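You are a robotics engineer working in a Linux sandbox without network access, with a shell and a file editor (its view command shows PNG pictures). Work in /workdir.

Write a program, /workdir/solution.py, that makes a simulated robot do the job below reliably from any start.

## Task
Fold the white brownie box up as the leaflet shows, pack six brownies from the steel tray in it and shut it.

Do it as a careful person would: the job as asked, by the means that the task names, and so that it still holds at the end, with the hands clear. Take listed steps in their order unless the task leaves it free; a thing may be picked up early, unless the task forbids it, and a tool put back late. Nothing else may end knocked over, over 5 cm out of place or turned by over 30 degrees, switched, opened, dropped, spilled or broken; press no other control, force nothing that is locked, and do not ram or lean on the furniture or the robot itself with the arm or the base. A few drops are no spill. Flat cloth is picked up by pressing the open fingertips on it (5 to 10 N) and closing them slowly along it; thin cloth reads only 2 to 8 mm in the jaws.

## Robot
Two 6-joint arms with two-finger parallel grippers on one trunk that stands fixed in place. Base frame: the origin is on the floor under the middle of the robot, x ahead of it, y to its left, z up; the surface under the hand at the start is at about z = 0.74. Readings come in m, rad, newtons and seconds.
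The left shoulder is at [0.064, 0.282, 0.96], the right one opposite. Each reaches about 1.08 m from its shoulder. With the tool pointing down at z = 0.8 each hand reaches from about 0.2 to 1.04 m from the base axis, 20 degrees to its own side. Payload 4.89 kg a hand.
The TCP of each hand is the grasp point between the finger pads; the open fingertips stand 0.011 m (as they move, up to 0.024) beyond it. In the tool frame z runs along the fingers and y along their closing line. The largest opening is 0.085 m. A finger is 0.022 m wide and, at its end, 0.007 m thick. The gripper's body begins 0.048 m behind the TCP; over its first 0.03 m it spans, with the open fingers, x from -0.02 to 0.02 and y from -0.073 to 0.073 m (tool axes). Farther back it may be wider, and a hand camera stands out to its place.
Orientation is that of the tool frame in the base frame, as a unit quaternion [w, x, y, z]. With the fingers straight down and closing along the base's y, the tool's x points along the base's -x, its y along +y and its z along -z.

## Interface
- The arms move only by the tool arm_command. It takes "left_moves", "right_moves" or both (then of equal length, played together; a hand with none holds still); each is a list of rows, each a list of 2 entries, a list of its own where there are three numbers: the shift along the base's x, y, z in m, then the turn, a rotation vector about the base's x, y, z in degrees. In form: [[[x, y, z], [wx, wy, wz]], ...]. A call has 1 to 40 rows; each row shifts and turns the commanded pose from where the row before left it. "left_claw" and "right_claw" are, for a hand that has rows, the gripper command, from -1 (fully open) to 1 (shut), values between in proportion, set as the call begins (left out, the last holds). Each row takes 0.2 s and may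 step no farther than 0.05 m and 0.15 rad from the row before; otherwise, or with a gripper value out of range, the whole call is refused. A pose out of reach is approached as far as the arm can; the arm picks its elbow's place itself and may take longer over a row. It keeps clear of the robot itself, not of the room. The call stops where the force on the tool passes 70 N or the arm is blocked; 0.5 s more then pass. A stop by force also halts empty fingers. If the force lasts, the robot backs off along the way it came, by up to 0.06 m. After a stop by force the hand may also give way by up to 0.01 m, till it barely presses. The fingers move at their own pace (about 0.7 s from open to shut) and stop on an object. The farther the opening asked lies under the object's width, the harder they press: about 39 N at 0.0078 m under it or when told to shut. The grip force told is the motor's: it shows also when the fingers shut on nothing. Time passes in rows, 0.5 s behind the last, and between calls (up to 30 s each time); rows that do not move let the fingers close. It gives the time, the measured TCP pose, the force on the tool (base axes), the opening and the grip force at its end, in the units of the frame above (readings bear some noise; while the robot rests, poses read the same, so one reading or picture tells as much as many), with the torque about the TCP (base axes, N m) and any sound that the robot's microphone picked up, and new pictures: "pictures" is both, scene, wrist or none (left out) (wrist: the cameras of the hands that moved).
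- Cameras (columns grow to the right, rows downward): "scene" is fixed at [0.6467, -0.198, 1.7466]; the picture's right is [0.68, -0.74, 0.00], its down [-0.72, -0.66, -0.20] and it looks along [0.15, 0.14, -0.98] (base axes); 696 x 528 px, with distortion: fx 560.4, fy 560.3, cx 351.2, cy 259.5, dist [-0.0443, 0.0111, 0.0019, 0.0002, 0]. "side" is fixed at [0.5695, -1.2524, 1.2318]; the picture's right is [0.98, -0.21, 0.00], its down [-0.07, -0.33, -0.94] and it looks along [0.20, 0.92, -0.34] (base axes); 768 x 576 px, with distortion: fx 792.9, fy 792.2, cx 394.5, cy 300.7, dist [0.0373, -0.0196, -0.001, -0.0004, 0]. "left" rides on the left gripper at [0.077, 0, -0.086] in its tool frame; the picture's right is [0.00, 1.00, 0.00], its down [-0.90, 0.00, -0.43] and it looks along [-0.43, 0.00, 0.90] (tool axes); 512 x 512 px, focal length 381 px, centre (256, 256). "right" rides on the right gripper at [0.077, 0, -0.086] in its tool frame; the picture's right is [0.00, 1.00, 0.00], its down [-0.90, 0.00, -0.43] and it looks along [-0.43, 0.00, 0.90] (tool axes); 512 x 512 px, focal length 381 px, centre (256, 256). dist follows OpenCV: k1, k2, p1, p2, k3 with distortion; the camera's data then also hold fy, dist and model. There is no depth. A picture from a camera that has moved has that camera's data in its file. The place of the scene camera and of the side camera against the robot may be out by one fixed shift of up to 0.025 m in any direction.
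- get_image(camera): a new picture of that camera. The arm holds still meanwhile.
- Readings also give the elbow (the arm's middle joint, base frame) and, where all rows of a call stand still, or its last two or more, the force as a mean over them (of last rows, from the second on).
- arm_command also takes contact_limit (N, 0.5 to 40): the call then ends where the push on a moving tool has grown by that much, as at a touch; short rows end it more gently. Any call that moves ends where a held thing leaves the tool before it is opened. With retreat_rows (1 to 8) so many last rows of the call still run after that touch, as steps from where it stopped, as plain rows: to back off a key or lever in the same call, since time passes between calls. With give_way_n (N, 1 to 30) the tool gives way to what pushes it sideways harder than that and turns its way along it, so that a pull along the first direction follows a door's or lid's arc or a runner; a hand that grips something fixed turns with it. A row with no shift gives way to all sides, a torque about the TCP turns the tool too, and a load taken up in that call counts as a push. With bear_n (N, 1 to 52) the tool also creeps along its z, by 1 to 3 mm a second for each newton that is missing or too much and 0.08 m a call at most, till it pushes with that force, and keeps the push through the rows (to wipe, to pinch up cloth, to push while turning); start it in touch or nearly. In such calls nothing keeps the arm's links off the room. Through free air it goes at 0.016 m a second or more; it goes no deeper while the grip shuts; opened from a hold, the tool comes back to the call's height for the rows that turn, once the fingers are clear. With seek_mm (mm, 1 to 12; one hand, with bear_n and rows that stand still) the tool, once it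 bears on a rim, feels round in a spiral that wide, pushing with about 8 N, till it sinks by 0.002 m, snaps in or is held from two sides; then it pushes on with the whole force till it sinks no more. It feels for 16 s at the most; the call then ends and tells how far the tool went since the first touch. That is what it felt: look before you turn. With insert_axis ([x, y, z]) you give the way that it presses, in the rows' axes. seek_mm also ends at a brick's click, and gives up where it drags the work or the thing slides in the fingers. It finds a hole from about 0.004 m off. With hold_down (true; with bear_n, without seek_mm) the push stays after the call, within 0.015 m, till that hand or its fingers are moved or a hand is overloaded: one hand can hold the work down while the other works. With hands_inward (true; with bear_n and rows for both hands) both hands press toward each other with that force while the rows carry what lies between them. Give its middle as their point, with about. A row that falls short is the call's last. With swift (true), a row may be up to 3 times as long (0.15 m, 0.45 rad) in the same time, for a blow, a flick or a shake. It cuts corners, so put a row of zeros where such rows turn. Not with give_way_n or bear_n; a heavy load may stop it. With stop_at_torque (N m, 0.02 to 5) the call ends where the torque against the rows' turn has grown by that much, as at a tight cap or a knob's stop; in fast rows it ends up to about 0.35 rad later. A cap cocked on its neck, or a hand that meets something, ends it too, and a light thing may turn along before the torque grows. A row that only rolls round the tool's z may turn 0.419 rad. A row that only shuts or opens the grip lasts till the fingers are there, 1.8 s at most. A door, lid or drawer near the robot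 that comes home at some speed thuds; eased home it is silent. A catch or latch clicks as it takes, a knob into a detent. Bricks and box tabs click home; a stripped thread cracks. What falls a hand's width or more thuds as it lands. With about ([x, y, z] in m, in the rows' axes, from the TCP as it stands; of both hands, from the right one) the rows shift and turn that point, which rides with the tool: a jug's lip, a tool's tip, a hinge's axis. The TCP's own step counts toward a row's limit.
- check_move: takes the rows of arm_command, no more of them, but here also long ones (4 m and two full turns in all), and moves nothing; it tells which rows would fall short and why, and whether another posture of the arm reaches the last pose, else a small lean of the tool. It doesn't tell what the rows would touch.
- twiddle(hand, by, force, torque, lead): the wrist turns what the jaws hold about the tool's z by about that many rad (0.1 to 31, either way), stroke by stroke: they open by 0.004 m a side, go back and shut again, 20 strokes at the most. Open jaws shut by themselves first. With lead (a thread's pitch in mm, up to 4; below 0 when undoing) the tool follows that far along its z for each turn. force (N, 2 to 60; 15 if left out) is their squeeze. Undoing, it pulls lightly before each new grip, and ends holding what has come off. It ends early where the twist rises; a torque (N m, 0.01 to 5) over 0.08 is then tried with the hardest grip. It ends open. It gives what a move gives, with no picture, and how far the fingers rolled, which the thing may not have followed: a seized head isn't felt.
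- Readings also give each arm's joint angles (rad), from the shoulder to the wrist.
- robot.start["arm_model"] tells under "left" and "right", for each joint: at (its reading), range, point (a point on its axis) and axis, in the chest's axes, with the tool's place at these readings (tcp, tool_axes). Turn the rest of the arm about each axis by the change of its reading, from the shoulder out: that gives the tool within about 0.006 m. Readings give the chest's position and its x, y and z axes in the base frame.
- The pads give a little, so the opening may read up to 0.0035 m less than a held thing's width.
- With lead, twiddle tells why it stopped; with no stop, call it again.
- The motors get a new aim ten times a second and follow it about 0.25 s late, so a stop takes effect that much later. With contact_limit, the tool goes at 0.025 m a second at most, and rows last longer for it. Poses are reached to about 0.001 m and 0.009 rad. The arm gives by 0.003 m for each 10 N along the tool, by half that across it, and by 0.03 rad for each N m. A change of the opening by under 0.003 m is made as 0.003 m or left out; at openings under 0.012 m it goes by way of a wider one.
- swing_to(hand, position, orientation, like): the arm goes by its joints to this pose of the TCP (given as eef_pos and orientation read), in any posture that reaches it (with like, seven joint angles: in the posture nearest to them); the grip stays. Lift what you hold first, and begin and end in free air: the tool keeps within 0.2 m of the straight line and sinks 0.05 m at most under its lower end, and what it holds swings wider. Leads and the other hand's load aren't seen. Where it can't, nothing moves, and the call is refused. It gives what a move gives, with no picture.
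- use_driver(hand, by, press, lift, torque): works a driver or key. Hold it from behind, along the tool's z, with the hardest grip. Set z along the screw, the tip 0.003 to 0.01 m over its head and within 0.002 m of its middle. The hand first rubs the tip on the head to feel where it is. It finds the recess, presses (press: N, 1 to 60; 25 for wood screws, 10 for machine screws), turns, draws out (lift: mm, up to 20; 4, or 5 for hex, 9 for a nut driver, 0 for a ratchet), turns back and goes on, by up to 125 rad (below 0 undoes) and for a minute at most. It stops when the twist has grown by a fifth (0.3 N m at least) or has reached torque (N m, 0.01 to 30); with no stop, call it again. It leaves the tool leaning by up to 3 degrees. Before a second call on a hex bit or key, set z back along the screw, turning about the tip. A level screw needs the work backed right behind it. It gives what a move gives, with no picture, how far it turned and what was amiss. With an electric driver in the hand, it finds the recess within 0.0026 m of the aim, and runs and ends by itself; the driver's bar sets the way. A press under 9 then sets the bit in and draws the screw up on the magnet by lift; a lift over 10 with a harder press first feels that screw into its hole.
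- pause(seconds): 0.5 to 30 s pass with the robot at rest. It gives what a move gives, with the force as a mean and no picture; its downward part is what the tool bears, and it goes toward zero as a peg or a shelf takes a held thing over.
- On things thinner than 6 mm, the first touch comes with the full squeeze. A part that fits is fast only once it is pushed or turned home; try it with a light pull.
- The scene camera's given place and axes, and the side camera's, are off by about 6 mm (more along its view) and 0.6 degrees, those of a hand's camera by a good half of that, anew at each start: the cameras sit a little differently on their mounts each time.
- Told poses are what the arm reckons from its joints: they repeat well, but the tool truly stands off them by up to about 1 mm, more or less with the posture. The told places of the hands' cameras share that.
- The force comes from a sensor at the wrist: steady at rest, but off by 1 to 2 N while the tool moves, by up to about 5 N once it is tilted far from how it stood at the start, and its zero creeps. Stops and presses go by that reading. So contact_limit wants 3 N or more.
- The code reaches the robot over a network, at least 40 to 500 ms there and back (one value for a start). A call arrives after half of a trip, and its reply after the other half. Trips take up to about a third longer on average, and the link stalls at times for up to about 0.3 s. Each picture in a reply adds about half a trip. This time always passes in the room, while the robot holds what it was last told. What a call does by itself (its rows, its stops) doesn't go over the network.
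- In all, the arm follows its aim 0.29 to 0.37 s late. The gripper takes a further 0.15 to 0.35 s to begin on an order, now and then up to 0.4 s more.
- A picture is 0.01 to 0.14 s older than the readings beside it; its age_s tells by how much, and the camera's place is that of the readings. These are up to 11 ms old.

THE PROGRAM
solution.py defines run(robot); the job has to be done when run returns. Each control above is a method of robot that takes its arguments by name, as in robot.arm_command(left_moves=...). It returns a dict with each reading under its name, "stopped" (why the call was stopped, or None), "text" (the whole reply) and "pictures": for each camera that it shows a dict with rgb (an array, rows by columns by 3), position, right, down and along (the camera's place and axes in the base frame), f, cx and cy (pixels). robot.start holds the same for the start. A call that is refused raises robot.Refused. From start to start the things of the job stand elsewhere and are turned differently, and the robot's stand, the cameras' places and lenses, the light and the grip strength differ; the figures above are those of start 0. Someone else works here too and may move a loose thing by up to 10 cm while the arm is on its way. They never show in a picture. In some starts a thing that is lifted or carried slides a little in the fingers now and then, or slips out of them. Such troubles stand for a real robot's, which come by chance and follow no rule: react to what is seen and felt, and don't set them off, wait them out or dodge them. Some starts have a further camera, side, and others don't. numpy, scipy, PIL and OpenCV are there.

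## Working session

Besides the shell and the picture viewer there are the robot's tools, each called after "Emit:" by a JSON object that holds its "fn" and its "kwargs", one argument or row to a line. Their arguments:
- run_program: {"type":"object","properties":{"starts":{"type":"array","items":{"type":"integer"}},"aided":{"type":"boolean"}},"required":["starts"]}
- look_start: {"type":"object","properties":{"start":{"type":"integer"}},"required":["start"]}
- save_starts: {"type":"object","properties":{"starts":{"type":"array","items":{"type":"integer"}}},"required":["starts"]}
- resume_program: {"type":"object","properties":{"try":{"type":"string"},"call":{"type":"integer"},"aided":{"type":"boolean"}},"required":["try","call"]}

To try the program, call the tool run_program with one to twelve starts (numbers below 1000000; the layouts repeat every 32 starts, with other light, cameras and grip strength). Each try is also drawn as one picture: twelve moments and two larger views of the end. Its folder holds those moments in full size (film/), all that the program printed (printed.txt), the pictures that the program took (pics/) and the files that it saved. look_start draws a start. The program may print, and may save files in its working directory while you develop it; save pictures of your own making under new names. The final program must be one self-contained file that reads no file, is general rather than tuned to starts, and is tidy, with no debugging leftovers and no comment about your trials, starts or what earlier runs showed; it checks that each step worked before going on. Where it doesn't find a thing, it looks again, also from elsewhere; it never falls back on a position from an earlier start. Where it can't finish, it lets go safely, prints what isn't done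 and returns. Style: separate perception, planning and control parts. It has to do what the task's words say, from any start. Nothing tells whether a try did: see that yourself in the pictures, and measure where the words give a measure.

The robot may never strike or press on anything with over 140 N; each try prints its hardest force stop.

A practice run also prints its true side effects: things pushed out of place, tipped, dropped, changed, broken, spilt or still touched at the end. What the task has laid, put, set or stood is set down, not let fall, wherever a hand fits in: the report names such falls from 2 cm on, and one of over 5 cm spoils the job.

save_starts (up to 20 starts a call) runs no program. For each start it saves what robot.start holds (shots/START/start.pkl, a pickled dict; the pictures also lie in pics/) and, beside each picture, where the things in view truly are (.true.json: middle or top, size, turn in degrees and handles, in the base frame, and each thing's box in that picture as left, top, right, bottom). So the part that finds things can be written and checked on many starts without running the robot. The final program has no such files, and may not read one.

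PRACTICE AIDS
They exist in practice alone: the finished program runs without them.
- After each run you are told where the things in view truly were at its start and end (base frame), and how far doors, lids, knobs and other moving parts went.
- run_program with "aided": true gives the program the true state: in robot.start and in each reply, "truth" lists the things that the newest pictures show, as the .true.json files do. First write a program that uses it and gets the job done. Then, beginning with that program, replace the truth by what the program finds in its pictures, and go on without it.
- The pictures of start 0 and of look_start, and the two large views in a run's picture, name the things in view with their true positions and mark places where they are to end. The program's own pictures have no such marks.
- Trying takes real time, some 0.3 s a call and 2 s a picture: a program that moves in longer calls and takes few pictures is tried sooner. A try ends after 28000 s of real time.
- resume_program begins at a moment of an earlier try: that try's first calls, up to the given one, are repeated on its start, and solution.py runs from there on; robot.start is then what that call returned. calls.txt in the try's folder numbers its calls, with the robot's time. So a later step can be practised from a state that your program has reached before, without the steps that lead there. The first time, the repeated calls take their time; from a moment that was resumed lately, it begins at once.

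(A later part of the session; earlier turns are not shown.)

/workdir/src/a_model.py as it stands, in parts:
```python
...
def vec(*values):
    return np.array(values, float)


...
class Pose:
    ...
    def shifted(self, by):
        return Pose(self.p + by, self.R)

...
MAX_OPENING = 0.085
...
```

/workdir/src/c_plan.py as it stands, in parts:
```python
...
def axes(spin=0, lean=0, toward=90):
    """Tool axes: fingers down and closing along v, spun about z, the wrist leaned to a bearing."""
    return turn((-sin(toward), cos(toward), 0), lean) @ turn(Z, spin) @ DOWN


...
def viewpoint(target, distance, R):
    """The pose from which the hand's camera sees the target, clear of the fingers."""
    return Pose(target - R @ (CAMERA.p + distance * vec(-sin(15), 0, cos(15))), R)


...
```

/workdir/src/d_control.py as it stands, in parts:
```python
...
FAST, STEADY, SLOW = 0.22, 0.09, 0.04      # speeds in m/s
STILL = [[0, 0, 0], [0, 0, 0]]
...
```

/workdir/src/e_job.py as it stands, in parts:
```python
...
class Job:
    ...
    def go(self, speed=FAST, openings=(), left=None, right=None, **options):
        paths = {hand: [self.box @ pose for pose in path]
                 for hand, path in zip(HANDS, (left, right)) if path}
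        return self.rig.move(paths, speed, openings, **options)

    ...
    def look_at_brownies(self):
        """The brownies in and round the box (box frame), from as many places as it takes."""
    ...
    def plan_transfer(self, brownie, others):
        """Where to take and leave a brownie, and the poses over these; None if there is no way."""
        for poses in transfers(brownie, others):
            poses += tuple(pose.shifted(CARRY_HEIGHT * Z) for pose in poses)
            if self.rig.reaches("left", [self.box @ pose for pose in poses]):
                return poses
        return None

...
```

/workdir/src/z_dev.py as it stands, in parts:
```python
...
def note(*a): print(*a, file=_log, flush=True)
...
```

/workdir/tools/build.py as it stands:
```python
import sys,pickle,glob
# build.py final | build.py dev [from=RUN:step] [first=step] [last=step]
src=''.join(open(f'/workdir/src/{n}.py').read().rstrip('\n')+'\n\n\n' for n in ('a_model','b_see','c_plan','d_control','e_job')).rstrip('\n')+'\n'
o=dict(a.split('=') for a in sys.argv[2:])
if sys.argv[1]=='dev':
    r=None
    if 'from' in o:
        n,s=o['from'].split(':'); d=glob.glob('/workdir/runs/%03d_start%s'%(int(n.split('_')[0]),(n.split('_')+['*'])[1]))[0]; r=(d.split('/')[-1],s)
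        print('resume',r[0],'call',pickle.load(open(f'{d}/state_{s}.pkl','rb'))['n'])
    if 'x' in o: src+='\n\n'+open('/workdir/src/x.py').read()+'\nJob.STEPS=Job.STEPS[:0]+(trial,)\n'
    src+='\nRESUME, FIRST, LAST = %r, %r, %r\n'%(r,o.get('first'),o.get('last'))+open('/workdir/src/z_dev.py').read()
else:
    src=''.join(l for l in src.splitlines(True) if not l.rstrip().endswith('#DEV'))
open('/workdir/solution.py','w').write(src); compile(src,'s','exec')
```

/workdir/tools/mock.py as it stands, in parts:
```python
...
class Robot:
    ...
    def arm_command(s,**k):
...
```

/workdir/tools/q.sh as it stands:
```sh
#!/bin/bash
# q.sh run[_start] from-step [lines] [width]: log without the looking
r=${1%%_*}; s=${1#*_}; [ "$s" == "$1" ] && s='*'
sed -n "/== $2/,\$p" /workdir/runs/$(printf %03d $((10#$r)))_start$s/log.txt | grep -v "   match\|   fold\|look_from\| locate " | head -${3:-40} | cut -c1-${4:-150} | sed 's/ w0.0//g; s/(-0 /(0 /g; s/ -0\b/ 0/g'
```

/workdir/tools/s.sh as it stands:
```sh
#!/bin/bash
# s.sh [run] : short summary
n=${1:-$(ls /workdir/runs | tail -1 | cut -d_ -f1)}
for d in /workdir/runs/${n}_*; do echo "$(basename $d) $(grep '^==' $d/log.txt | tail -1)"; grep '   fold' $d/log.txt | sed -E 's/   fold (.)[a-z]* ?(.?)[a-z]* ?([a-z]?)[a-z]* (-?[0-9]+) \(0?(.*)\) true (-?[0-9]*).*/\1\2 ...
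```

Emit:
{"fn": "run_program", "kwargs": {
  "starts": [1,8,21,26,30,5],
  "aided": true
}}

```text
start 1: the program ran to its end; ended at 636 s after 322 calls; force stops 0; side effects: brownie broken; picture: runs/047_start1/film.png
truly, at the start (base frame, m): white brownie box middle [0.841, -0.052, 0.741], turned 156.0 degrees; brownie middle [0.82, 0.271, 0.753], turned -80.0 degrees; white brownie box inside top [0.84, -0.053, 0.743], turned 156.0 degrees; brownie middle [0.887, 0.279, 0.753], turned -83.0 degrees; brownie middle [0.894, 0.22, 0.753], turned -80.0 degrees; brownie middle [0.826, 0.212, 0.753], turned -86.0 degrees; brownie middle [0.752, 0.264, 0.753], turned -86.0 degrees; brownie middle [0.759, 0.204, 0.753], turned -83.0 degrees; white brownie box right lid wing middle [0.651, -0.223, 0.741], turned to 0.0 degrees (shut 90.0, open 0.0); white brownie box right back ear middle [0.69, -0.112, 0.741], turned to 0.0 degrees (shut 90.0, open 0.0); white brownie box lid middle [0.746, -0.262, 0.741], turned to 0.0 degrees (shut 90.0, open 0.0); white brownie box back wall middle [0.792, -0.16, 0.741], turned to -0.0 degrees (shut 90.0, open 0.0); white brownie box lid flap middle [0.701, -0.361, 0.741], turned to 0.0 degrees (shut 90.0, open 0.0); steel tray middle [0.823, 0.242, 0.745], turned -83.0 degrees; white brownie box right side middle [0.738, -0.005, 0.741], turned to 0.0 degrees (shut 90.0, open 0.0); white brownie box left lid wing middle [0.838, -0.308, 0.741], turned to 0.0 degrees (shut 90.0, open 0.0)
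truly, at the end (base frame, m): white brownie box middle [0.748, 0.013, 0.741], turned -178.0 degrees; brownie middle [0.798, -0.018, 0.752], turned -88.0 degrees; white brownie box inside top [0.748, 0.011, 0.743], turned -178.0 degrees; brownie middle [0.796, 0.041, 0.752], turned -88.0 degrees; brownie middle [0.749, -0.02, 0.752], turned -88.0 degrees; brownie middle [0.748, 0.038, 0.752], turned -87.0 degrees; brownie middle [0.7, -0.021, 0.752], turned -88.0 degrees; brownie middle [0.698, 0.037, 0.752], turned -88.0 degrees; white brownie box right lid wing middle [0.665, 0.006, 0.773], turned to 88.2 degrees (shut 90.0, open 0.0); white brownie box right side middle [0.661, 0.01, 0.768], turned to 90.2 degrees (shut 90.0, open 0.0); white brownie box lid middle [0.748, 0.006, 0.793], turned to 93.0 degrees (shut 90.0, open 0.0); steel tray middle [0.823, 0.241, 0.745], turned -83.0 degrees; white brownie box right back ear middle [0.693, -0.077, 0.768], turned to 89.5 degrees (shut 90.0, open 0.0); white brownie box wall top middle [0.745, 0.101, 0.794], turned to 93.6 degrees (shut 90.0, open 0.0); white brownie box right front ear middle [0.688, 0.099, 0.768], turned to 89.6 degrees (shut 90.0, open 0.0); white brownie box lid flap middle [0.745, 0.093, 0.77], turned to 86.7 degrees (shut 90.0, open 0.0)
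truly, parts that move: white brownie box right lid wing turns from 90 (shut) to 0 (open) degrees: 0 at the start, 0 to 172 on the way, 88.2 at the end; white brownie box right back ear turns from 90 (shut) to 0 (open) degrees: 0 at the start, -77.9 to 149.1 on the way, 89.5 at the end; white brownie box lid turns from 90 (shut) to 0 (open) degrees: 0 at the start, -2.3 to 93 on the way, 93 at the end; white brownie box back wall turns from 90 (shut) to 0 (open) degrees: -0 at the start, -0.2 to 90.5 on the way, 87.6 at the end; white brownie box lid flap turns from 90 (shut) to 0 (open) degrees: 0 at the start, -1.4 to 100.9 on the way, 86.7 at the end; white brownie box right side turns from 90 (shut) to 0 (open) degrees: 0 at the start, 0 to 160.9 on the way, 90.2 at the end; white brownie box left lid wing turns from 90 (shut) to 0 (open) degrees: 0 at the start, 0 to 172 on the way, 88.4 at the end; white brownie box left back ear turns from 90 (shut) to 0 (open) degrees: 0 at the start, -78.2 to 151.1 on the way, 89.5 at the end

start 8: the program ran to its end; ended at 724 s after 374 calls; force stops 0; side effects: brownie broken; brownie broken; brownie broken; picture: runs/047_start8/film.png
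truly, at the start (base frame, m): white brownie box middle [0.774, -0.285, 0.741], turned -156.0 degrees; brownie middle [0.768, 0.06, 0.753], turned 167.0 degrees; white brownie box inside top [0.774, -0.287, 0.743], turned -156.0 degrees; brownie middle [0.692, 0.01, 0.753], turned 167.0 degrees; brownie middle [0.75, -0.006, 0.753], turned 164.0 degrees; brownie middle [0.728, 0.141, 0.753], turned 164.0 degrees; brownie middle [0.786, 0.125, 0.753], turned 161.0 degrees; brownie middle [0.71, 0.076, 0.753], turned 161.0 degrees; white brownie box right side middle [0.67, -0.331, 0.741], turned to -0.0 degrees (shut 90.0, open 0.0); white brownie box right back ear middle [0.717, -0.438, 0.741], turned to 0.0 degrees (shut 90.0, open 0.0); white brownie box back wall middle [0.821, -0.394, 0.741], turned to -0.0 degrees (shut 90.0, open 0.0); white brownie box right front ear middle [0.623, -0.223, 0.741], turned to -0.0 degrees (shut 90.0, open 0.0); white brownie box front wall middle [0.726, -0.177, 0.741], turned to -0.0 degrees (shut 90.0, open 0.0); white brownie box left side middle [0.877, -0.24, 0.741], turned to -0.0 degrees (shut 90.0, open 0.0); white brownie box wall top middle [0.714, -0.15, 0.741], turned to -0.0 degrees (shut 90.0, open 0.0); white brownie box left back ear middle [0.924, -0.348, 0.741], turned to 0.0 degrees (shut 90.0, open 0.0)
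truly, at the end (base frame, m): white brownie box middle [0.699, -0.209, 0.741], turned -177.0 degrees; brownie middle [0.753, -0.239, 0.752], turned -177.0 degrees; white brownie box inside top [0.699, -0.21, 0.743], turned -177.0 degrees; brownie middle [0.749, -0.181, 0.752], turned -177.0 degrees; brownie middle [0.705, -0.241, 0.752], turned -178.0 degrees; brownie middle [0.701, -0.182, 0.752], turned -178.0 degrees; brownie middle [0.655, -0.243, 0.752], turned -178.0 degrees; brownie middle [0.651, -0.184, 0.752], turned -178.0 degrees; steel tray middle [0.739, 0.068, 0.745], turned 164.0 degrees; white brownie box right lid wing middle [0.617, -0.216, 0.773], turned to 90.1 degrees (shut 90.0, open 0.0); white brownie box right side middle [0.612, -0.212, 0.768], turned to 90.4 degrees (shut 90.0, open 0.0); white brownie box lid middle [0.699, -0.216, 0.794], turned to 92.6 degrees (shut 90.0, open 0.0); white brownie box right back ear middle [0.646, -0.299, 0.768], turned to 89.5 degrees (shut 90.0, open 0.0); white brownie box wall top middle [0.695, -0.12, 0.794], turned to 93.8 degrees (shut 90.0, open 0.0); white brownie box right front ear middle [0.638, -0.123, 0.768], turned to 89.6 degrees (shut 90.0, open 0.0); white brownie box lid flap middle [0.695, -0.128, 0.772], turned to 87.1 degrees (shut 90.0, open 0.0)
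truly, parts that move: white brownie box right side turns from 90 (shut) to 0 (open) degrees: -0 at the start, -0 to 161 on the way, 90.4 at the end; white brownie box right back ear turns from 90 (shut) to 0 (open) degrees: 0 at the start, -78.4 to 148.4 on the way, 89.5 at the end; white brownie box back wall turns from 90 (shut) to 0 (open) degrees: -0 at the start, -0.5 to 90.5 on the way, 87.6 at the end; white brownie box right front ear turns from 90 (shut) to 0 (open) degrees: -0 at the start, -78.4 to 169.6 on the way, 89.6 at the end; white brownie box front wall turns from 90 (shut) to 0 (open) degrees: -0 at the start, -0 to 90.7 on the way, 89.5 at the end; white brownie box left side turns from 90 (shut) to 0 (open) degrees: -0 at the start, -0 to 161.2 on the way, 90.2 at the end; white brownie box wall top turns from 90 (shut) to 0 (open) degrees: -0 at the start, -0.1 to 97.3 on the way, 93.8 at the end; white brownie box left back ear turns from 90 (shut) to 0 (open) degrees: 0 at the start, -78.9 to 149.1 on the way, 89.5 at the end

start 21: the program ran to its end; ended at 635 s after 332 calls; force stops 0; side effects: brownie broken; picture: runs/047_start21/film.png
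truly, at the start (base frame, m): white brownie box middle [0.806, -0.299, 0.741], turned 171.0 degrees; brownie middle [0.879, 0.075, 0.753], turned 82.0 degrees; white brownie box inside top [0.806, -0.301, 0.743], turned 171.0 degrees; brownie middle [0.811, 0.084, 0.753], turned 79.0 degrees; brownie middle [0.744, 0.094, 0.753], turned 85.0 degrees; brownie middle [0.871, 0.016, 0.753], turned 79.0 degrees; brownie middle [0.736, 0.034, 0.753], turned 82.0 degrees; brownie middle [0.803, 0.025, 0.753], turned 85.0 degrees; white brownie box right side middle [0.695, -0.282, 0.741], turned to 0.0 degrees (shut 90.0, open 0.0); white brownie box right front ear middle [0.713, -0.166, 0.741], turned to -0.0 degrees (shut 90.0, open 0.0); white brownie box right back ear middle [0.677, -0.398, 0.741], turned to 0.0 degrees (shut 90.0, open 0.0); steel tray middle [0.807, 0.055, 0.745], turned 82.0 degrees; white brownie box front wall middle [0.825, -0.182, 0.741], turned to -0.0 degrees (shut 90.0, open 0.0); white brownie box right lid wing middle [0.669, -0.515, 0.741], turned to 0.0 degrees (shut 90.0, open 0.0); white brownie box wall top middle [0.829, -0.153, 0.741], turned to -0.0 degrees (shut 90.0, open 0.0); white brownie box back wall middle [0.788, -0.416, 0.741], turned to -0.0 degrees (shut 90.0, open 0.0)
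truly, at the end (base frame, m): white brownie box middle [0.695, -0.177, 0.741], turned -177.0 degrees; brownie middle [0.747, -0.207, 0.752], turned 93.0 degrees; white brownie box inside top [0.695, -0.178, 0.743], turned -177.0 degrees; brownie middle [0.745, -0.149, 0.752], turned 93.0 degrees; brownie middle [0.699, -0.211, 0.752], turned 93.0 degrees; brownie middle [0.694, -0.151, 0.752], turned 92.0 degrees; brownie middle [0.65, -0.211, 0.752], turned 92.0 degrees; brownie middle [0.645, -0.154, 0.752], turned 92.0 degrees; white brownie box right lid wing middle [0.613, -0.184, 0.773], turned to 89.4 degrees (shut 90.0, open 0.0); white brownie box right side middle [0.609, -0.181, 0.768], turned to 90.4 degrees (shut 90.0, open 0.0); white brownie box lid middle [0.696, -0.184, 0.794], turned to 92.8 degrees (shut 90.0, open 0.0); white brownie box wall top middle [0.691, -0.088, 0.794], turned to 93.7 degrees (shut 90.0, open 0.0); white brownie box right back ear middle [0.643, -0.268, 0.768], turned to 89.5 degrees (shut 90.0, open 0.0); white brownie box right front ear middle [0.634, -0.091, 0.768], turned to 89.6 degrees (shut 90.0, open 0.0); steel tray middle [0.807, 0.055, 0.745], turned 82.0 degrees; white brownie box lid flap middle [0.692, -0.097, 0.771], turned to 86.9 degrees (shut 90.0, open 0.0)
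truly, parts that move: white brownie box right side turns from 90 (shut) to 0 (open) degrees: 0 at the start, 0 to 161 on the way, 90.4 at the end; white brownie box right front ear turns from 90 (shut) to 0 (open) degrees: -0 at the start, -78.4 to 150.3 on the way, 89.6 at the end; white brownie box right back ear turns from 90 (shut) to 0 (open) degrees: 0 at the start, -78.4 to 149.7 on the way, 89.5 at the end; white brownie box front wall turns from 90 (shut) to 0 (open) degrees: -0 at the start, -0 to 90.6 on the way, 89.5 at the end; white brownie box right lid wing turns from 90 (shut) to 0 (open) degrees: 0 at the start, 0 to 172 on the way, 89.4 at the end; white brownie box wall top turns from 90 (shut) to 0 (open) degrees: -0 at the start, -0 to 98.3 on the way, 93.7 at the end; white brownie box back wall turns from 90 (shut) to 0 (open) degrees: -0 at the start, -0.3 to 90.5 on the way, 87.6 at the end; white brownie box lid turns from 90 (shut) to 0 (open) degrees: 0 at the start, -2.3 to 92.8 on the way, 92.8 at the end

start 26: the program ran to its end; ended at 310 s after 156 calls; force stops 0; side effects: none; picture: runs/047_start26/film.png
truly, at the start (base frame, m): white brownie box middle [0.759, -0.096, 0.741], turned 145.0 degrees; brownie middle [0.729, 0.199, 0.753], turned -95.0 degrees; white brownie box inside top [0.758, -0.097, 0.743], turned 145.0 degrees; brownie middle [0.661, 0.202, 0.753], turned -92.0 degrees; brownie middle [0.799, 0.256, 0.753], turned -92.0 degrees; brownie middle [0.797, 0.196, 0.753], turned -89.0 degrees; brownie middle [0.663, 0.262, 0.753], turned -95.0 degrees; brownie middle [0.731, 0.259, 0.753], turned -89.0 degrees; white brownie box right back ear middle [0.599, -0.128, 0.741],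 turned to 0.0 degrees (shut 90.0, open 0.0); white brownie box right side middle [0.666, -0.031, 0.741], turned to 0.0 degrees (shut 90.0, open 0.0); white brownie box right lid wing middle [0.54, -0.229, 0.741], turned to 0.0 degrees (shut 90.0, open 0.0); white brownie box back wall middle [0.691, -0.193, 0.741], turned to -0.0 degrees (shut 90.0, open 0.0); white brownie box lid middle [0.626, -0.286, 0.741], turned to -0.0 degrees (shut 90.0, open 0.0); white brownie box right front ear middle [0.733, 0.065, 0.741], turned to -0.0 degrees (shut 90.0, open 0.0); steel tray middle [0.73, 0.229, 0.745], turned -92.0 degrees; white brownie box front wall middle [0.827, 0.001, 0.741], turned to -0.0 degrees (shut 90.0, open 0.0)
truly, at the end (base frame, m): white brownie box middle [0.634, -0.096, 0.741], turned 179.0 degrees; brownie middle [0.729, 0.199, 0.753], turned -95.0 degrees; white brownie box inside top [0.634, -0.098, 0.743], turned 179.0 degrees; brownie middle [0.661, 0.202, 0.753], turned -92.0 degrees; brownie middle [0.799, 0.256, 0.753], turned -92.0 degrees; brownie middle [0.797, 0.196, 0.753], turned -89.0 degrees; brownie middle [0.663, 0.262, 0.753], turned -95.0 degrees; brownie middle [0.731, 0.259, 0.753], turned -89.0 degrees; white brownie box wall top middle [0.635, -0.008, 0.796], turned to 70.2 degrees (shut 90.0, open 0.0); white brownie box inner wall middle [0.635, -0.012, 0.771], turned to 106.6 degrees (shut 90.0, open 0.0); white brownie box front wall middle [0.635, -0.004, 0.768], turned to 89.7 degrees (shut 90.0, open 0.0); white brownie box right front ear middle [0.578, -0.007, 0.768], turned to 89.6 degrees (shut 90.0, open 0.0); white brownie box left front ear middle [0.692, -0.008, 0.768], turned to 89.6 degrees (shut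 90.0, open 0.0); white brownie box right side middle [0.548, -0.095, 0.768], turned to 90.2 degrees (shut 90.0, open 0.0); white brownie box left side middle [0.72, -0.097, 0.768], turned to 90.5 degrees (shut 90.0, open 0.0); steel tray middle [0.73, 0.229, 0.745], turned -92.0 degrees
truly, parts that move: white brownie box right back ear turns from 90 (shut) to 0 (open) degrees: 0 at the start, -78.5 to 150.5 on the way, 86.9 at the end; white brownie box right side turns from 90 (shut) to 0 (open) degrees: 0 at the start, 0 to 161 on the way, 90.2 at the end; white brownie box right lid wing turns from 90 (shut) to 0 (open) degrees: 0 at the start, 0 to 0 on the way, 0 at the end; white brownie box back wall turns from 90 (shut) to 0 (open) degrees: -0 at the start, -1 to 0.1 on the way, -0 at the end; white brownie box lid turns from 90 (shut) to 0 (open) degrees: -0 at the start, -0 to -0 on the way, 0 at the end; white brownie box right front ear turns from 90 (shut) to 0 (open) degrees: -0 at the start, -78.6 to 149.7 on the way, 89.6 at the end; white brownie box front wall turns from 90 (shut) to 0 (open) degrees: -0 at the start, -0.1 to 90.6 on the way, 89.7 at the end; white brownie box left back ear turns from 90 (shut) to 0 (open) degrees: 0 at the start, -78.3 to 150.2 on the way, 86.6 at the end

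start 30: the program ran to its end; ended at 776 s after 339 calls; force stops 0; side effects: none; picture: runs/047_start30/film.png
truly, at the start (base frame, m): white brownie box middle [0.775, -0.167, 0.741], turned 170.0 degrees; brownie middle [0.889, 0.134, 0.753], turned -91.0 degrees; white brownie box inside top [0.775, -0.169, 0.743], turned 170.0 degrees; brownie middle [0.884, 0.074, 0.753], turned -97.0 degrees; brownie middle [0.821, 0.139, 0.753], turned -97.0 degrees; brownie middle [0.952, 0.069, 0.753], turned -91.0 degrees; brownie middle [0.956, 0.129, 0.753], turned -94.0 degrees; brownie middle [0.816, 0.079, 0.753], turned -94.0 degrees; white brownie box right side middle [0.664, -0.147, 0.741], turned to -0.0 degrees (shut 90.0, open 0.0); white brownie box right back ear middle [0.643, -0.263, 0.741], turned to 0.0 degrees (shut 90.0, open 0.0); white brownie box right front ear middle [0.685, -0.032, 0.741], turned to -0.0 degrees (shut 90.0, open 0.0); white brownie box right lid wing middle [0.633, -0.38, 0.741], turned to 0.0 degrees (shut 90.0, open 0.0); white brownie box back wall middle [0.754, -0.284, 0.741], turned to -0.0 degrees (shut 90.0, open 0.0); white brownie box front wall middle [0.797, -0.051, 0.741], turned to -0.0 degrees (shut 90.0, open 0.0); white brownie box wall top middle [0.802, -0.022, 0.741], turned to -0.0 degrees (shut 90.0, open 0.0); white brownie box lid middle [0.734, -0.395, 0.741], turned to 0.0 degrees (shut 90.0, open 0.0)
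truly, at the end (base frame, m): white brownie box middle [0.745, -0.122, 0.741], turned -177.0 degrees; brownie middle [0.797, -0.151, 0.752], turned -87.0 degrees; white brownie box inside top [0.745, -0.124, 0.743], turned -177.0 degrees; brownie middle [0.793, -0.093, 0.752], turned -87.0 degrees; brownie middle [0.747, -0.154, 0.752], turned -87.0 degrees; brownie middle [0.744, -0.095, 0.752], turned -87.0 degrees; brownie middle [0.698, -0.157, 0.752], turned -87.0 degrees; brownie middle [0.696, -0.098, 0.752], turned -87.0 degrees; white brownie box right lid wing middle [0.664, -0.13, 0.773], turned to 90.9 degrees (shut 90.0, open 0.0); white brownie box right side middle [0.659, -0.127, 0.768], turned to 90.2 degrees (shut 90.0, open 0.0); white brownie box lid middle [0.745, -0.13, 0.794], turned to 92.6 degrees (shut 90.0, open 0.0); white brownie box wall top middle [0.74, -0.034, 0.794], turned to 93.8 degrees (shut 90.0, open 0.0); white brownie box right front ear middle [0.683, -0.037, 0.768], turned to 89.6 degrees (shut 90.0, open 0.0); white brownie box right back ear middle [0.692, -0.214, 0.768], turned to 89.5 degrees (shut 90.0, open 0.0); white brownie box lid flap middle [0.741, -0.042, 0.772], turned to 87.1 degrees (shut 90.0, open 0.0); white brownie box inner wall middle [0.741, -0.038, 0.768], turned to 85.5 degrees (shut 90.0, open 0.0)
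truly, parts that move: white brownie box right side turns from 90 (shut) to 0 (open) degrees: -0 at the start, -0 to 161 on the way, 90.2 at the end; white brownie box right back ear turns from 90 (shut) to 0 (open) degrees: 0 at the start, -78.4 to 148 on the way, 89.5 at the end; white brownie box right front ear turns from 90 (shut) to 0 (open) degrees: -0 at the start, -78.5 to 151 on the way, 89.6 at the end; white brownie box right lid wing turns from 90 (shut) to 0 (open) degrees: 0 at the start, 0 to 172 on the way, 90.9 at the end; white brownie box back wall turns from 90 (shut) to 0 (open) degrees: -0 at the start, -0.6 to 90.5 on the way, 87.6 at the end; white brownie box front wall turns from 90 (shut) to 0 (open) degrees: -0 at the start, -0 to 90.5 on the way, 89.5 at the end; white brownie box wall top turns from 90 (shut) to 0 (open) degrees: -0 at the start, -0.1 to 98.3 on the way, 93.8 at the end; white brownie box lid turns from 90 (shut) to 0 (open) degrees: 0 at the start, -2.3 to 92.6 on the way, 92.6 at the end

start 5: the program ran to its end; ended at 669 s after 307 calls; force stops 0; side effects: none; picture: runs/047_start5/film.png
truly, at the start (base frame, m): white brownie box middle [0.764, -0.193, 0.741], turned 173.0 degrees; brownie middle [0.682, 0.191, 0.753], turned -97.0 degrees; white brownie box inside top [0.763, -0.195, 0.743], turned 173.0 degrees; brownie middle [0.75, 0.186, 0.753], turned -91.0 degrees; brownie middle [0.745, 0.126, 0.753], turned -97.0 degrees; brownie middle [0.813, 0.121, 0.753], turned -91.0 degrees; brownie middle [0.677, 0.131, 0.753], turned -94.0 degrees; brownie middle [0.817, 0.181, 0.753], turned -94.0 degrees; steel tray middle [0.747, 0.156, 0.745], turned -94.0 degrees; white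 brownie box right back ear middle [0.638, -0.297, 0.741], turned to 0.0 degrees (shut 90.0, open 0.0); white brownie box right side middle [0.651, -0.18, 0.741], turned to 0.0 degrees (shut 90.0, open 0.0); white brownie box right lid wing middle [0.634, -0.414, 0.741], turned to 0.0 degrees (shut 90.0, open 0.0); white brownie box right front ear middle [0.665, -0.063, 0.741], turned to -0.0 degrees (shut 90.0, open 0.0); white brownie box back wall middle [0.75, -0.311, 0.741], turned to -0.0 degrees (shut 90.0, open 0.0); white brownie box lid middle [0.737, -0.423, 0.741], turned to 0.0 degrees (shut 90.0, open 0.0); white brownie box inner wall middle [0.784, -0.017, 0.741], turned to -0.0 degrees (shut 90.0, open 0.0)
truly, at the end (base frame, m): white brownie box middle [0.697, -0.07, 0.741], turned -177.0 degrees; brownie middle [0.748, -0.099, 0.752], turned -87.0 degrees; white brownie box inside top [0.697, -0.071, 0.743], turned -177.0 degrees; brownie middle [0.746, -0.04, 0.752], turned -87.0 degrees; brownie middle [0.699, -0.101, 0.752], turned -87.0 degrees; brownie middle [0.696, -0.043, 0.752], turned -87.0 degrees; brownie middle [0.651, -0.103, 0.752], turned -87.0 degrees; brownie middle [0.647, -0.046, 0.752], turned -87.0 degrees; white brownie box right lid wing middle [0.615, -0.077, 0.773], turned to 90.5 degrees (shut 90.0, open 0.0); white brownie box right side middle [0.61, -0.074, 0.768], turned to 90.0 degrees (shut 90.0, open 0.0); white brownie box lid middle [0.697, -0.077, 0.793], turned to 93.0 degrees (shut 90.0, open 0.0); steel tray middle [0.747, 0.156, 0.745], turned -94.0 degrees; white brownie box wall top middle [0.692, 0.019, 0.794], turned to 93.7 degrees (shut 90.0, open 0.0); white brownie box right back ear middle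 [0.644, -0.161, 0.768], turned to 89.5 degrees (shut 90.0, open 0.0); white brownie box right front ear middle [0.635, 0.016, 0.768], turned to 89.6 degrees (shut 90.0, open 0.0); white brownie box lid flap middle [0.693, 0.011, 0.77], turned to 86.7 degrees (shut 90.0, open 0.0)
truly, parts that move: white brownie box right back ear turns from 90 (shut) to 0 (open) degrees: 0 at the start, -78.7 to 149.2 on the way, 89.5 at the end; white brownie box right side turns from 90 (shut) to 0 (open) degrees: 0 at the start, 0 to 161.1 on the way, 90 at the end; white brownie box right lid wing turns from 90 (shut) to 0 (open) degrees: 0 at the start, 0 to 172 on the way, 90.5 at the end; white brownie box right front ear turns from 90 (shut) to 0 (open) degrees: -0 at the start, -78.7 to 151.1 on the way, 89.6 at the end; white brownie box back wall turns from 90 (shut) to 0 (open) degrees: -0 at the start, -0.6 to 90.5 on the way, 87.6 at the end; white brownie box lid turns from 90 (shut) to 0 (open) degrees: 0 at the start, -2.3 to 93 on the way, 93 at the end; white brownie box inner wall turns from 90 (shut) to 0 (open) degrees: -0 at the start, -0 to 105.2 on the way, 85.5 at the end; white brownie box left back ear turns from 90 (shut) to 0 (open) degrees: 0 at the start, -78.6 to 149.9 on the way, 89.5 at the end
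```

```bash
cd /workdir && tools/s.sh
```

```text
047_start1 == end after call 322
fs 49/50(1.06) ns 93/92(1.03) fs 93/93(1.87) ns 88/88(1.21) fs 88/88(1.84) nbe 88/86(.93) fbe 89/87(1.46) ns 87/86(1.40) fs 86/86(1.55) nfe 87/87(1.08) ffe 87/87(1.17) bw 27/28(.43) bw 27/27(.42) nw 53/53(1.10) fw 50/51(.84) f 55/54(.78) bw 0/0(.42) f 53/54(.79) fw 90/90(1.51) nw 92/90(.78) 
real 974 {nlw: 88 nbe: 90 lid: 93 bw: 88 lf: 87 ns: 90 flw: 88 fbe: 90 fs: 90 fw: 90 wt: 94 iw: 86 nfe: 90 ffe: 90}
047_start21 == end after call 332
fs 44/49(.83) ns 95/93(.75) fs 92/93(1.51) ns 87/87(1.00) fs 85/86(1.40) nbe 88/86(.75) fbe 88/86(1.19) ns 87/86(.98) fs 85/86(1.23) nfe 86/87(.63) ffe 87/86(.82) bw 28/28(.31) bw 29/29(.38) nw 52/53(.80) fw 54/53(.67) f 55/54(.68) bw 0/0(.41) f 52/54(.64) fw 89/90(1.26) nw 92/90(.57) 
real 933 {ns: 90 nfe: 90 nbe: 90 fw: 90 nlw: 89 wt: 94 bw: 88 lid: 93 fbe: 90 fs: 90 flw: 89 lf: 87 iw: 86 ffe: 90}
047_start26 == lock_front_wall after call 124 real 412
fs 47/49(1.06) ns 94/93(1.11) fs 91/93(1.75) ns 92/90(.90) fs 85/86(1.81) nbe 89/87(1.25) fbe 88/86(1.40) ns 87/86(1.29) fs 85/85(1.57) nfe 85/86(1.02) ffe 86/87(1.28) 
    raise Failure("the tabs of the inner wall do not click home")
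<run_path>.Failure: the tabs of the inner wall do not click home
real 463 {nbe: 87 ns: 90 nlw: 0 bw: 0 lid: 0 nfe: 90 fw: 90 fbe: 87 flw: 0 fs: 90 lf: 0 wt: 70 iw: 107 ffe: 90}
047_start30 == end after call 339
fs 47/50(.88) ns 94/93(.82) fs 93/94(1.63) ns 87/88(.99) fs 87/87(1.54) nbe 87/86(.83) fbe 89/88(1.26) ns 87/87(.96) fs 86/86(1.36) nfe 88/87(.62) ffe 89/88(.88) bw 29/28(.32) bw 29/29(.36) nw 54/53(.76) fw 53/53(.66) f 55/54(.63) bw 1/0(.38) f 55/54(.67) fw 92/91(1.25) nw 93/91(.81) 
real 1102 {ns: 90 nbe: 90 nfe: 90 nlw: 91 bw: 88 fw: 90 wt: 94 lid: 93 fbe: 90 fs: 90 flw: 91 lf: 87 iw: 86 ffe: 90}
047_start5 == end after call 307
fs 49/51(1.05) ns 94/93(1.05) fs 93/93(1.92) ns 87/88(1.20) fs 87/87(1.88) nbe 88/86(.86) fbe 88/87(1.46) ns 87/88(1.09) fs 87/88(1.64) nfe 87/87(.85) ffe 87/88(1.25) bw 29/28(.34) bw 29/29(.37) nw 49/48(.90) fw 53/53(.79) f 53/54(.75) bw 1/1(.44) f 55/54(.82) fw 91/91(1.51) nw 92/91(1.05) 
real 995 {nbe: 90 ns: 90 nlw: 90 nfe: 90 bw: 88 lid: 93 iw: 86 fbe: 90 flw: 90 lf: 87 fw: 90 wt: 94 ffe: 90 fs: 90}
047_start8 == end after call 374
fs 49/51(.92) ns 94/93(.94) fs 93/93(1.66) ns 87/87(.81) fs 87/87(1.54) nbe 88/86(.80) fbe 87/86(1.36) ns 0/87(.32) fs 88/88(1.31) nfe -60/88(.02) ffe 88/87(.93) ns 79/78(1.10) fs 87/88(1.26) nfe 99/100(.84) ffe 88/87(.94) bw 28/28(.45) bw 27/27(.45) nw 51/53(.96) fw 52/51(.71) f 56/55(.74) bw 0/0(.45) f 53/55(.74) fw 91/90(1.27) nw 91/90(.83) 
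RETRY ['near front ear']
real 1072 {ns: 90 nbe: 90 bw: 88 nfe: 90 fw: 90 fs: 90 wt: 94 fbe: 90 nlw: 90 lid: 93 flw: 90 lf: 87 iw: 85 ffe: 90}
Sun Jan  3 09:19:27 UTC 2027
```

```bash
cd /workdir && for s in 1 8 21 30 5; do echo "== $s"; tools/q.sh 47_$s pack 200 170 | grep transfer | sed -E 's/^#([0-9]+) [0-9]+s transfer L\([-0-9]+ [-0-9]+ ([0-9]+)\.[0-9]\) F\(([^)]*)\) w/z\2 /; s/ B\(.*\)//; s/stopped in row.*/!/' | grep -v " 4[56]\.\| 8[45]\." | tr '\n' ';' ; echo; done
```

```text
== 1
z33 31.7 g3.4;z98 31.7 g3.4;z97 31.7 g3.5;z31 31.7 g3.8;z32 31.7 g3.7;z97 31.7 g3.8;z98 31.7 g3.5;z32 31.7 g3.8;z31 31.7 g3.5;z98 31.7 g3.4;z98 31.7 g3.8;z30 31.7 g3.8;z32 31.7 g3.8;z97 31.7 g3.6;z98 31.7 g3.7;z31 31.7 g3.2;z31 30.7 !;z32 30.7 g1.0;z98 30.7 g1.4;z97 30.7 g0.9;z31 30.7 g0.9;z32 31.7 g3.2;z97 31.7 g3.6;z98 31.7 g2.9;z31 31.7 g4.0;
== 8
z33 31.5 g3.7;z99 31.2 g3.8;z99 31.2 g3.5;z32 31.5 g3.6;z30 31.2 !;z31 31.2 g0.7;z98 31.2 g0.8;z98 31.2;z31 31.2;z31 31.2 !;z31 31.5 g1.0;z98 31.5 g1.1;z98 31.5 g1.1;z30 31.5 g1.6;z31 31.5 g3.4;z98 31.2 g3.2;z98 31.2 g3.7;z31 31.5 g4.1;z30 30.8 !;z31 30.4 g1.7;z98 30.8;z98 30.8 g1.3;z30 30.8 g1.0;z31 31.5 g4.3;z98 31.5 g3.5;z97 31.5 g3.7;z31 31.5 g4.0;
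== 21
z31 31.1 !;z31 30.7 g1.1;z98 30.7 g1.2;z97 30.7 g0.9;z31 30.7 g1.1;z32 31.4 g3.5;z98 31.4 g3.6;z97 31.4 g2.8;z31 31.4 g3.6;z31 31.4 g2.8;z99 31.4 g3.1;z97 31.4 g3.0;z31 31.4 g3.2;z32 31.4 g3.3;z98 31.4 g3.8;z98 31.4 g3.0;z31 31.4 g3.4;z32 31.4 g3.1;z98 31.4 g2.9;z98 31.4 g3.6;z31 31.4 g2.9;z32 31.4 g3.4;z98 31.4 g3.3;z98 31.4 g3.3;z31 31.4 g3.3;
== 30
z31 32.0 g1.8 !;z90 31.2 !;z32 30.4 g3.8;z97 30.4 g4.0;z98 30.4 g3.6;z31 30.4 g3.8;z31 34.8 !;z32 31.2 g1.7;z98 31.2 g2.1;z97 31.2 g2.0;z30 31.2 g1.9;z31 32.0 g2.0 !;z74 31.2 !;z31 30.8 g2.8;z98 30.8 g2.9;z97 30.8 g3.1;z30 30.8 g3.7;z32 32.0 g3.8;z99 32.0 g3.8;z99 32.0 g3.9;z31 32.0 g4.1;z31 32.0 g4.0;z99 32.0 g4.1;z98 32.0 g3.8;z30 32.0 g4.2;z33 32.0 g4.5;z98 32.0 g4.5;z97 32.0 g4.2;z31 32.0 g4.2;
== 5
z32 31.5 g4.2;z98 31.5 g4.0;z98 31.5 g3.7;z31 31.5 g4.5;z32 31.5 g3.9;z98 31.5 g3.8;z98 31.5 g3.9;z31 31.5 g4.0;z31 31.5 g4.1;z98 31.5 g4.2;z98 31.5 g4.1;z31 31.5 g4.0;z32 31.5 g3.8;z98 31.5 g4.0;z98 31.5 g3.9;z31 31.5 g4.1;z32 31.5 g4.3;z98 31.5 g3.9;z98 31.5 g3.9;z31 31.5 g3.7;z31 31.5 g4.2;z98 31.5 g4.1;z98 31.5 g4.1;z31 31.5 g3.8;
```

```bash
cd /workdir && tools/q.sh 47_26 raise_front_wall 45 170; tools/q.sh 47_5 raise_front_wall 28 170 | tail -20
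```

```text
== raise_front_wall after call 110 real 368
#111 245s pin R(5 -71 42.6) F(0 -1 1)
#112 246s pin R(5 -72 30.9) F(0 0 0)
#113 248s pin R(5 -72 23.9) F(-8 -3 30) B(-2 1 0 y0 t0)
#114 250s raise_front_wall L(1 201 41.2) F(0 -1 1) B(-1 1 0 y0 t0)
#115 251s raise_front_wall L(-67 240 13.4) F(0 -1 0)
#116 253s raise_front_wall L(-68 240 -17.1) F(0 -1 1)
#117 257s raise_front_wall L(-20 113 109.8) F(1 0 0) nfe=89 fw=84 wt=7 iw=6
#118 258s raise_front_wall L(-10 117 99.0) F(1 2 1) w55.7 fw=90 wt=10 iw=9 ffe=90
#119 260s raise_front_wall L(-10 83 64.1) F(0 2 4) w56.0 g0.9 r:F(-3 0 29) B(0 1 0 y0 t0) nfe=92 wt=76 iw=13 ffe=95
#120 262s raise_front_wall L(-10 77 61.8) F(1 2 4) w43.2 g3.4 wt=94 ffe=94
#121 263s raise_front_wall L(-10 77 60.0) F(0 0 3) w38.7 g0.7 wt=97 iw=23 stopped in row 3 (left hand): the held thing left the tool
#122 264s raise_front_wall L(-10 76 56.6) F(-1 0 4) w38.7 g0.8 nfe=90 iw=25 ffe=92
#123 265s raise_front_wall L(-10 78 52.0) F(-1 1 5) w32.0 g4.4 iw=39
#124 267s raise_front_wall L(-10 77 28.9) F(0 -2 2) w35.2 g1.3 iw=52
== lock_front_wall after call 124 real 412
#125 269s lock_front_wall R(6 -72 42.2) F(0 -1 0) B(0 1 2 y0 t1) iw=54 ffe=90
#126 269s lock_front_wall R(6 -73 44.2) F(0 0 0) B(0 1 1 y0 t0)
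#127 271s lock_front_wall L(-9 77 29.3) F(-1 1 4) w13.6 g15.3 B(0 -9 0 y0 t0) wt=70 iw=106
#128 273s lock_front_wall L(-10 89 28.2) F(0 0 0) w33.9 B(0 2 1 y0 t0) iw=107
#129 275s lock_front_wall L(-10 89 100.1) F(0 0 0) w33.9
#130 276s lock_front_wall L(-3 212 107.2) F(0 -1 1) w33.9 ns=90 fs=90
#134 282s pin R(-1 87 95.6) F(1 0 0) B(0 1 1 y0 t0)
#135 283s pin R(0 86 84.1) F(1 0 0)
#136 285s pin R(1 88 81.0) F(-4 0 31)
#137 286s lock_front_wall R(0 86 95.9) F(1 0 0) B(-1 0 0 y0 t0)
#138 287s lock_front_wall R(1 88 111.5) F(1 -1 0)
#142 293s pin R(45 88 95.5) F(1 -1 0) B(-2 1 0 y0 t0)
#143 294s pin R(45 87 84.2) F(1 -1 1)
#144 296s pin R(46 88 80.9) F(-6 0 40) B(-2 1 1 y0 t0)
#145 297s lock_front_wall R(45 86 90.8) F(1 -1 0) B(-2 0 1 y0 t0)
#146 298s lock_front_wall R(46 88 111.3) F(1 -1 0)
#150 305s pin R(-20 87 95.7) F(1 0 0) B(-1 2 1 y0 t0)
#151 306s pin R(-20 87 84.0) F(1 0 0)
#152 307s pin R(-19 89 80.9) F(-8 -2 48)
#153 309s lock_front_wall R(-20 87 86.5) F(1 0 -1) B(-3 0 0 y0 t0)
#154 310s lock_front_wall R(-19 89 111.6) F(1 0 0)
Traceback (most recent call last):
  File "solution.py", line 1451, in run
    todo[k](job)
    ~~~~~~~^^^^^
  File "solution.py", line 1172, in lock_front_wall
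    raise Failure("the tabs of the inner wall do not click home")
<run_path>.Failure: the tabs of the inner wall do not click home

#118 278s raise_front_wall L(-9 117 99.5) F(0 2 0) w56.7 B(1 1 0 y0 t0) nfe=90 iw=9 fw=90 wt=10 ffe=90
#119 281s raise_front_wall L(-11 82 63.8) F(1 2 3) w57.3 g0.8 iw=13 wt=77
#120 282s raise_front_wall L(-11 77 62.7) F(0 2 3) w44.4 g1.1 wt=92
#121 284s raise_front_wall L(-11 76 58.6) F(1 4 6) w37.5 g2.8 iw=23 wt=98
#122 286s raise_front_wall L(-10 77 54.8) F(0 3 9) w33.6 g3.6 iw=34
#123 287s raise_front_wall L(-10 77 32.7) F(0 6 7) w33.6 g4.5 iw=53
== lock_front_wall after call 123 real 439
#124 289s lock_front_wall l:F(0 0 4) R(4 -72 42.7) F(0 0 -1) B(0 -1 0 y0 t0) iw=55
#125 290s lock_front_wall R(4 -73 44.3) F(0 0 0)
#126 292s lock_front_wall L(-10 75 30.3) F(-1 2 5) w13.2 g15.9 B(0 -11 0 y0 t0) iw=105 fbe=87 wt=70
#127 295s lock_front_wall L(-10 87 30.2) F(0 0 0) w33.9 B(0 0 1 y0 t0) iw=100 wt=80
#128 296s lock_front_wall L(-10 87 99.1) F(-1 -1 0) w33.9
#129 298s lock_front_wall L(-4 211 107.2) F(-1 0 -1) w33.9 fs=90
#133 305s pin R(1 86 95.6) F(-1 -1 1) B(0 1 1 y0 t0)
#134 306s pin R(0 87 83.4) F(0 -1 0)
#135 308s pin R(0 86 78.9) F(-7 -4 29) iw=84 wt=95 heard: click, click
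#136 310s lock_front_wall R(-1 86 95.4) F(0 0 0)
#137 311s lock_front_wall R(0 87 109.1) F(0 -1 0)
== raise_back_wall after call 137 real 469
#138 315s lift_back_wall R(-96 -346 37.2) F(-1 0 0)
```

```bash
cd /workdir && for s in 47_1 47_8 47_21 47_30 44_3; do tools/q.sh $s lock_front_wall 14 150 | grep -v "pin R.* [0-9]*\.[0-9]) F([-0-9]* [-0-9]* -\?[0-9])" | sed -n '4,5p;8,8p'; done; grep -h "stopped in row" runs/047*/log.txt | sed -E 's/^#[0-9]+ [0-9]+s ([a-z_]+) .* w([0-9]+).*stopped in row ([0-9]+).*/\1 w\2 r\3/' | sort | uniq -c | tr '\n' ';'; grep -h -B3 -A1 "click" runs/0[123]*/log.txt | cut -c1-150 | tail -24
```

```text
#127 275s lock_front_wall L(-9 75 29.7) F(0 0 3) w9.2 g26.8 B(1 -13 1 y0 t0) fbe=87 wt=71 iw=109
#128 277s lock_front_wall L(-10 88 28.9) F(0 1 0) w34.3 B(2 -1 1 y0 t0) wt=79 iw=100
#136 290s pin R(0 87 78.8) F(-7 -3 30) B(0 1 2 y0 t1) wt=95 iw=84 heard: click, click
#145 316s lock_front_wall L(-10 75 30.1) F(2 -1 2) w9.1 g20.2 B(4 -13 1 y0 t0) nfe=90 wt=71 iw=110
#146 318s lock_front_wall L(-11 87 29.2) F(0 0 0) w34.6 B(4 -1 1 y0 t0) wt=79 iw=100
#154 331s pin R(0 87 78.6) F(-6 -2 28) wt=95 iw=84 heard: click, click
#127 263s lock_front_wall L(-9 77 28.7) F(0 1 1) w10.7 g15.5 B(0 -11 1 y0 t0) wt=69 iw=109
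#128 266s lock_front_wall L(-9 88 27.5) F(0 0 0) w33.7 B(0 0 1 y0 t0) wt=80 iw=99
#136 277s pin R(0 86 78.9) F(-7 -4 30) B(1 1 1 y0 t1) wt=95 iw=84 heard: click, click
#126 311s lock_front_wall L(-9 76 28.0) F(-1 1 2) w14.0 g15.3 B(1 -10 0 y0 t0) wt=70 iw=105
#127 314s lock_front_wall L(-11 88 27.8) F(-1 0 0) w34.4 B(1 -1 1 y0 t0) wt=80 iw=99
#135 329s pin R(0 86 79.4) F(-7 -3 28) wt=95 iw=84 heard: click, click
#147 328s lock_front_wall L(-9 75 29.6) F(-1 1 3) w17.6 g21 B(2 -10 0 y0 t0) wt=75 iw=96
#148 330s lock_front_wall L(-9 88 29.7) F(0 -1 0) w34.4 B(2 -1 1 y0 t0) wt=80 iw=99
#156 345s pin R(0 87 79.5) F(-4 -1 28) wt=95 iw=84 heard: click, click
      1 raise_front_wall w38 r3;      1 raise_front_wall w40 r3;      1 raise_front_wall w42 r3;      2 transfer w30 r1;      3 transfer w31 r1;      1 transfer w31 r3;      1 transfer w31 r4;      2 transfer w32 r1;      1 transfer w34 r1;== seat_tabs after call 128 real 63
#129 227s pin R(0 87 95.3) F(-0 0 1) w0.0 B(0 1 1 y0 t0)
#130 228s pin R(0 86 83.6) F(-0 0 1) w0.0
#131 230s pin R(0 87 78.8) F(-8 -3 27) w0.0 wt=95 iw=84 heard: click, click
#133 231s seat_tabs R(-0 86 95.4) F(-0 0 0) w0.0
```

```bash
cd /workdir && cat > src/x.py <<'E'
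def trial(self):
    rig = self.rig; rb = rig.robot.r
    self.go(openings={"right": MAX_OPENING}, right=[viewpoint(vec(0, -0.1, 0), 0.44, axes(0, 20, -90))])
    brownies = sorted(self.look_at_brownies(), key=lambda place: np.linalg.norm(place.p))
    def cmd(w, rows=1, **k):
        r = rb.arm_command(left_moves=[STILL] * rows, left_claw=1 - 2 * w / 85, **k)
        return '%.1f/%.1f%s' % (1000 * r['left_grip_width'], r['left_grasp_force'], '!' if r['stopped'] else '')
    for brownie, ws in zip(brownies, ((34,), (39.6, 36.3, 33), (37.6, 34.3, 31), (35, 31.5), (29,), (33,))):
        take, leave, over_take, over_leave = self.plan_transfer(brownie, [o for o in brownies if o is not brownie])
        self.go(openings={"left": 0.046}, left=[over_take])
        if ws == (33,): note('air', *[(cmd(33), cmd(46))[0] for _ in range(8)])
        self.go(STEADY, left=[take.shifted(0.022 * Z), take])
        o = []
        for k in range(9): o.append('>'.join([cmd(w) for w in ws][-2:])); cmd(46)
        note(ws, *o)
        self.go(left=[over_take])
    self.look_at_brownies()
E
python3 tools/build.py dev from=44:pack x=1
```

```text
resume 044_start3 call 217
```

Emit:
{"fn": "resume_program", "kwargs": {
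  "try": "044_start3",
  "call": 217,
  "aided": true
}}

```text
start 3: the program ran to its end; ended at 781 s after 192 calls; force stops 0; side effects: brownie broken; picture: runs/048_start3/film.png
truly, at the start (base frame, m): white brownie box middle [0.819, -0.061, 0.741], turned 172.0 degrees; brownie middle [0.91, 0.233, 0.753], turned -93.0 degrees; white brownie box inside top [0.818, -0.063, 0.743], turned 172.0 degrees; brownie middle [0.977, 0.226, 0.753], turned -96.0 degrees; brownie middle [0.842, 0.241, 0.753], turned -99.0 degrees; brownie middle [0.836, 0.181, 0.753], turned -96.0 degrees; brownie middle [0.903, 0.174, 0.753], turned -99.0 degrees; brownie middle [0.971, 0.166, 0.753], turned -93.0 degrees; white brownie box right lid wing middle [0.686, -0.28, 0.741], turned to 0.0 degrees (shut 90.0, open 0.0); white brownie box right back ear middle [0.691, -0.163, 0.741], turned to 0.0 degrees (shut 90.0, open 0.0); white brownie box lid middle [0.788, -0.291, 0.741], turned to 0.0 degrees (shut 90.0, open 0.0); white brownie box back wall middle [0.803, -0.179, 0.741], turned to -0.0 degrees (shut 90.0, open 0.0); white brownie box right side middle [0.707, -0.046, 0.741], turned to -0.0 degrees (shut 90.0, open 0.0); white brownie box lid flap middle [0.774, -0.398, 0.741], turned to 0.0 degrees (shut 90.0, open 0.0); white brownie box left lid wing middle [0.889, -0.308, 0.741], turned to 0.0 degrees (shut 90.0, open 0.0); white brownie box left back ear middle [0.915, -0.193, 0.741], turned to 0.0 degrees (shut 90.0, open 0.0)
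truly, at the end (base frame, m): white brownie box middle [0.794, -0.028, 0.741], turned -178.0 degrees; brownie middle [0.91, 0.231, 0.753], turned -93.0 degrees; white brownie box inside top [0.794, -0.03, 0.743], turned -178.0 degrees; brownie middle [0.977, 0.222, 0.753], turned -96.0 degrees; brownie middle [0.842, 0.237, 0.753], turned -99.0 degrees; brownie middle [0.836, 0.177, 0.753], turned -96.0 degrees; brownie middle [0.903, 0.17, 0.753], turned -99.0 degrees; brownie middle [0.972, 0.163, 0.753], turned -93.0 degrees; white brownie box wall top middle [0.791, 0.061, 0.794], turned to 94.8 degrees (shut 90.0, open 0.0); white brownie box left front ear middle [0.848, 0.063, 0.768], turned to 89.6 degrees (shut 90.0, open 0.0); white brownie box front wall middle [0.79, 0.064, 0.768], turned to 89.5 degrees (shut 90.0, open 0.0); white brownie box inner wall middle [0.791, 0.057, 0.768], turned to 84.4 degrees (shut 90.0, open 0.0); white brownie box right lid wing middle [0.722, -0.266, 0.764], turned to 90.7 degrees (shut 90.0, open 0.0); white brownie box lid middle [0.804, -0.259, 0.743], turned to -2.4 degrees (shut 90.0, open 0.0); white brownie box left lid wing middle [0.885, -0.259, 0.764], turned to 91.0 degrees (shut 90.0, open 0.0); white brownie box right back ear middle [0.74, -0.114, 0.768], turned to 98.0 degrees (shut 90.0, open 0.0)
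truly, parts that move: white brownie box right lid wing turns from 90 (shut) to 0 (open) degrees: 0 at the start, 0 to 90.7 on the way, 90.7 at the end; white brownie box right back ear turns from 90 (shut) to 0 (open) degrees: 0 at the start, 0 to 98 on the way, 98 at the end; white brownie box lid turns from 90 (shut) to 0 (open) degrees: 0 at the start, -2.4 to 0 on the way, -2.4 at the end; white brownie box back wall turns from 90 (shut) to 0 (open) degrees: -0 at the start, -0 to -0 on the way, -0 at the end; white brownie box right side turns from 90 (shut) to 0 (open) degrees: -0 at the start, -0 to 90.2 on the way, 90.2 at the end; white brownie box lid flap turns from 90 (shut) to 0 (open) degrees: 0 at the start, 0 to 0 on the way, 0 at the end; white brownie box left lid wing turns from 90 (shut) to 0 (open) degrees: 0 at the start, 0 to 91 on the way, 91 at the end; white brownie box left back ear turns from 90 (shut) to 0 (open) degrees: 0 at the start, 0 to 86.7 on the way, 86.7 at the end
```

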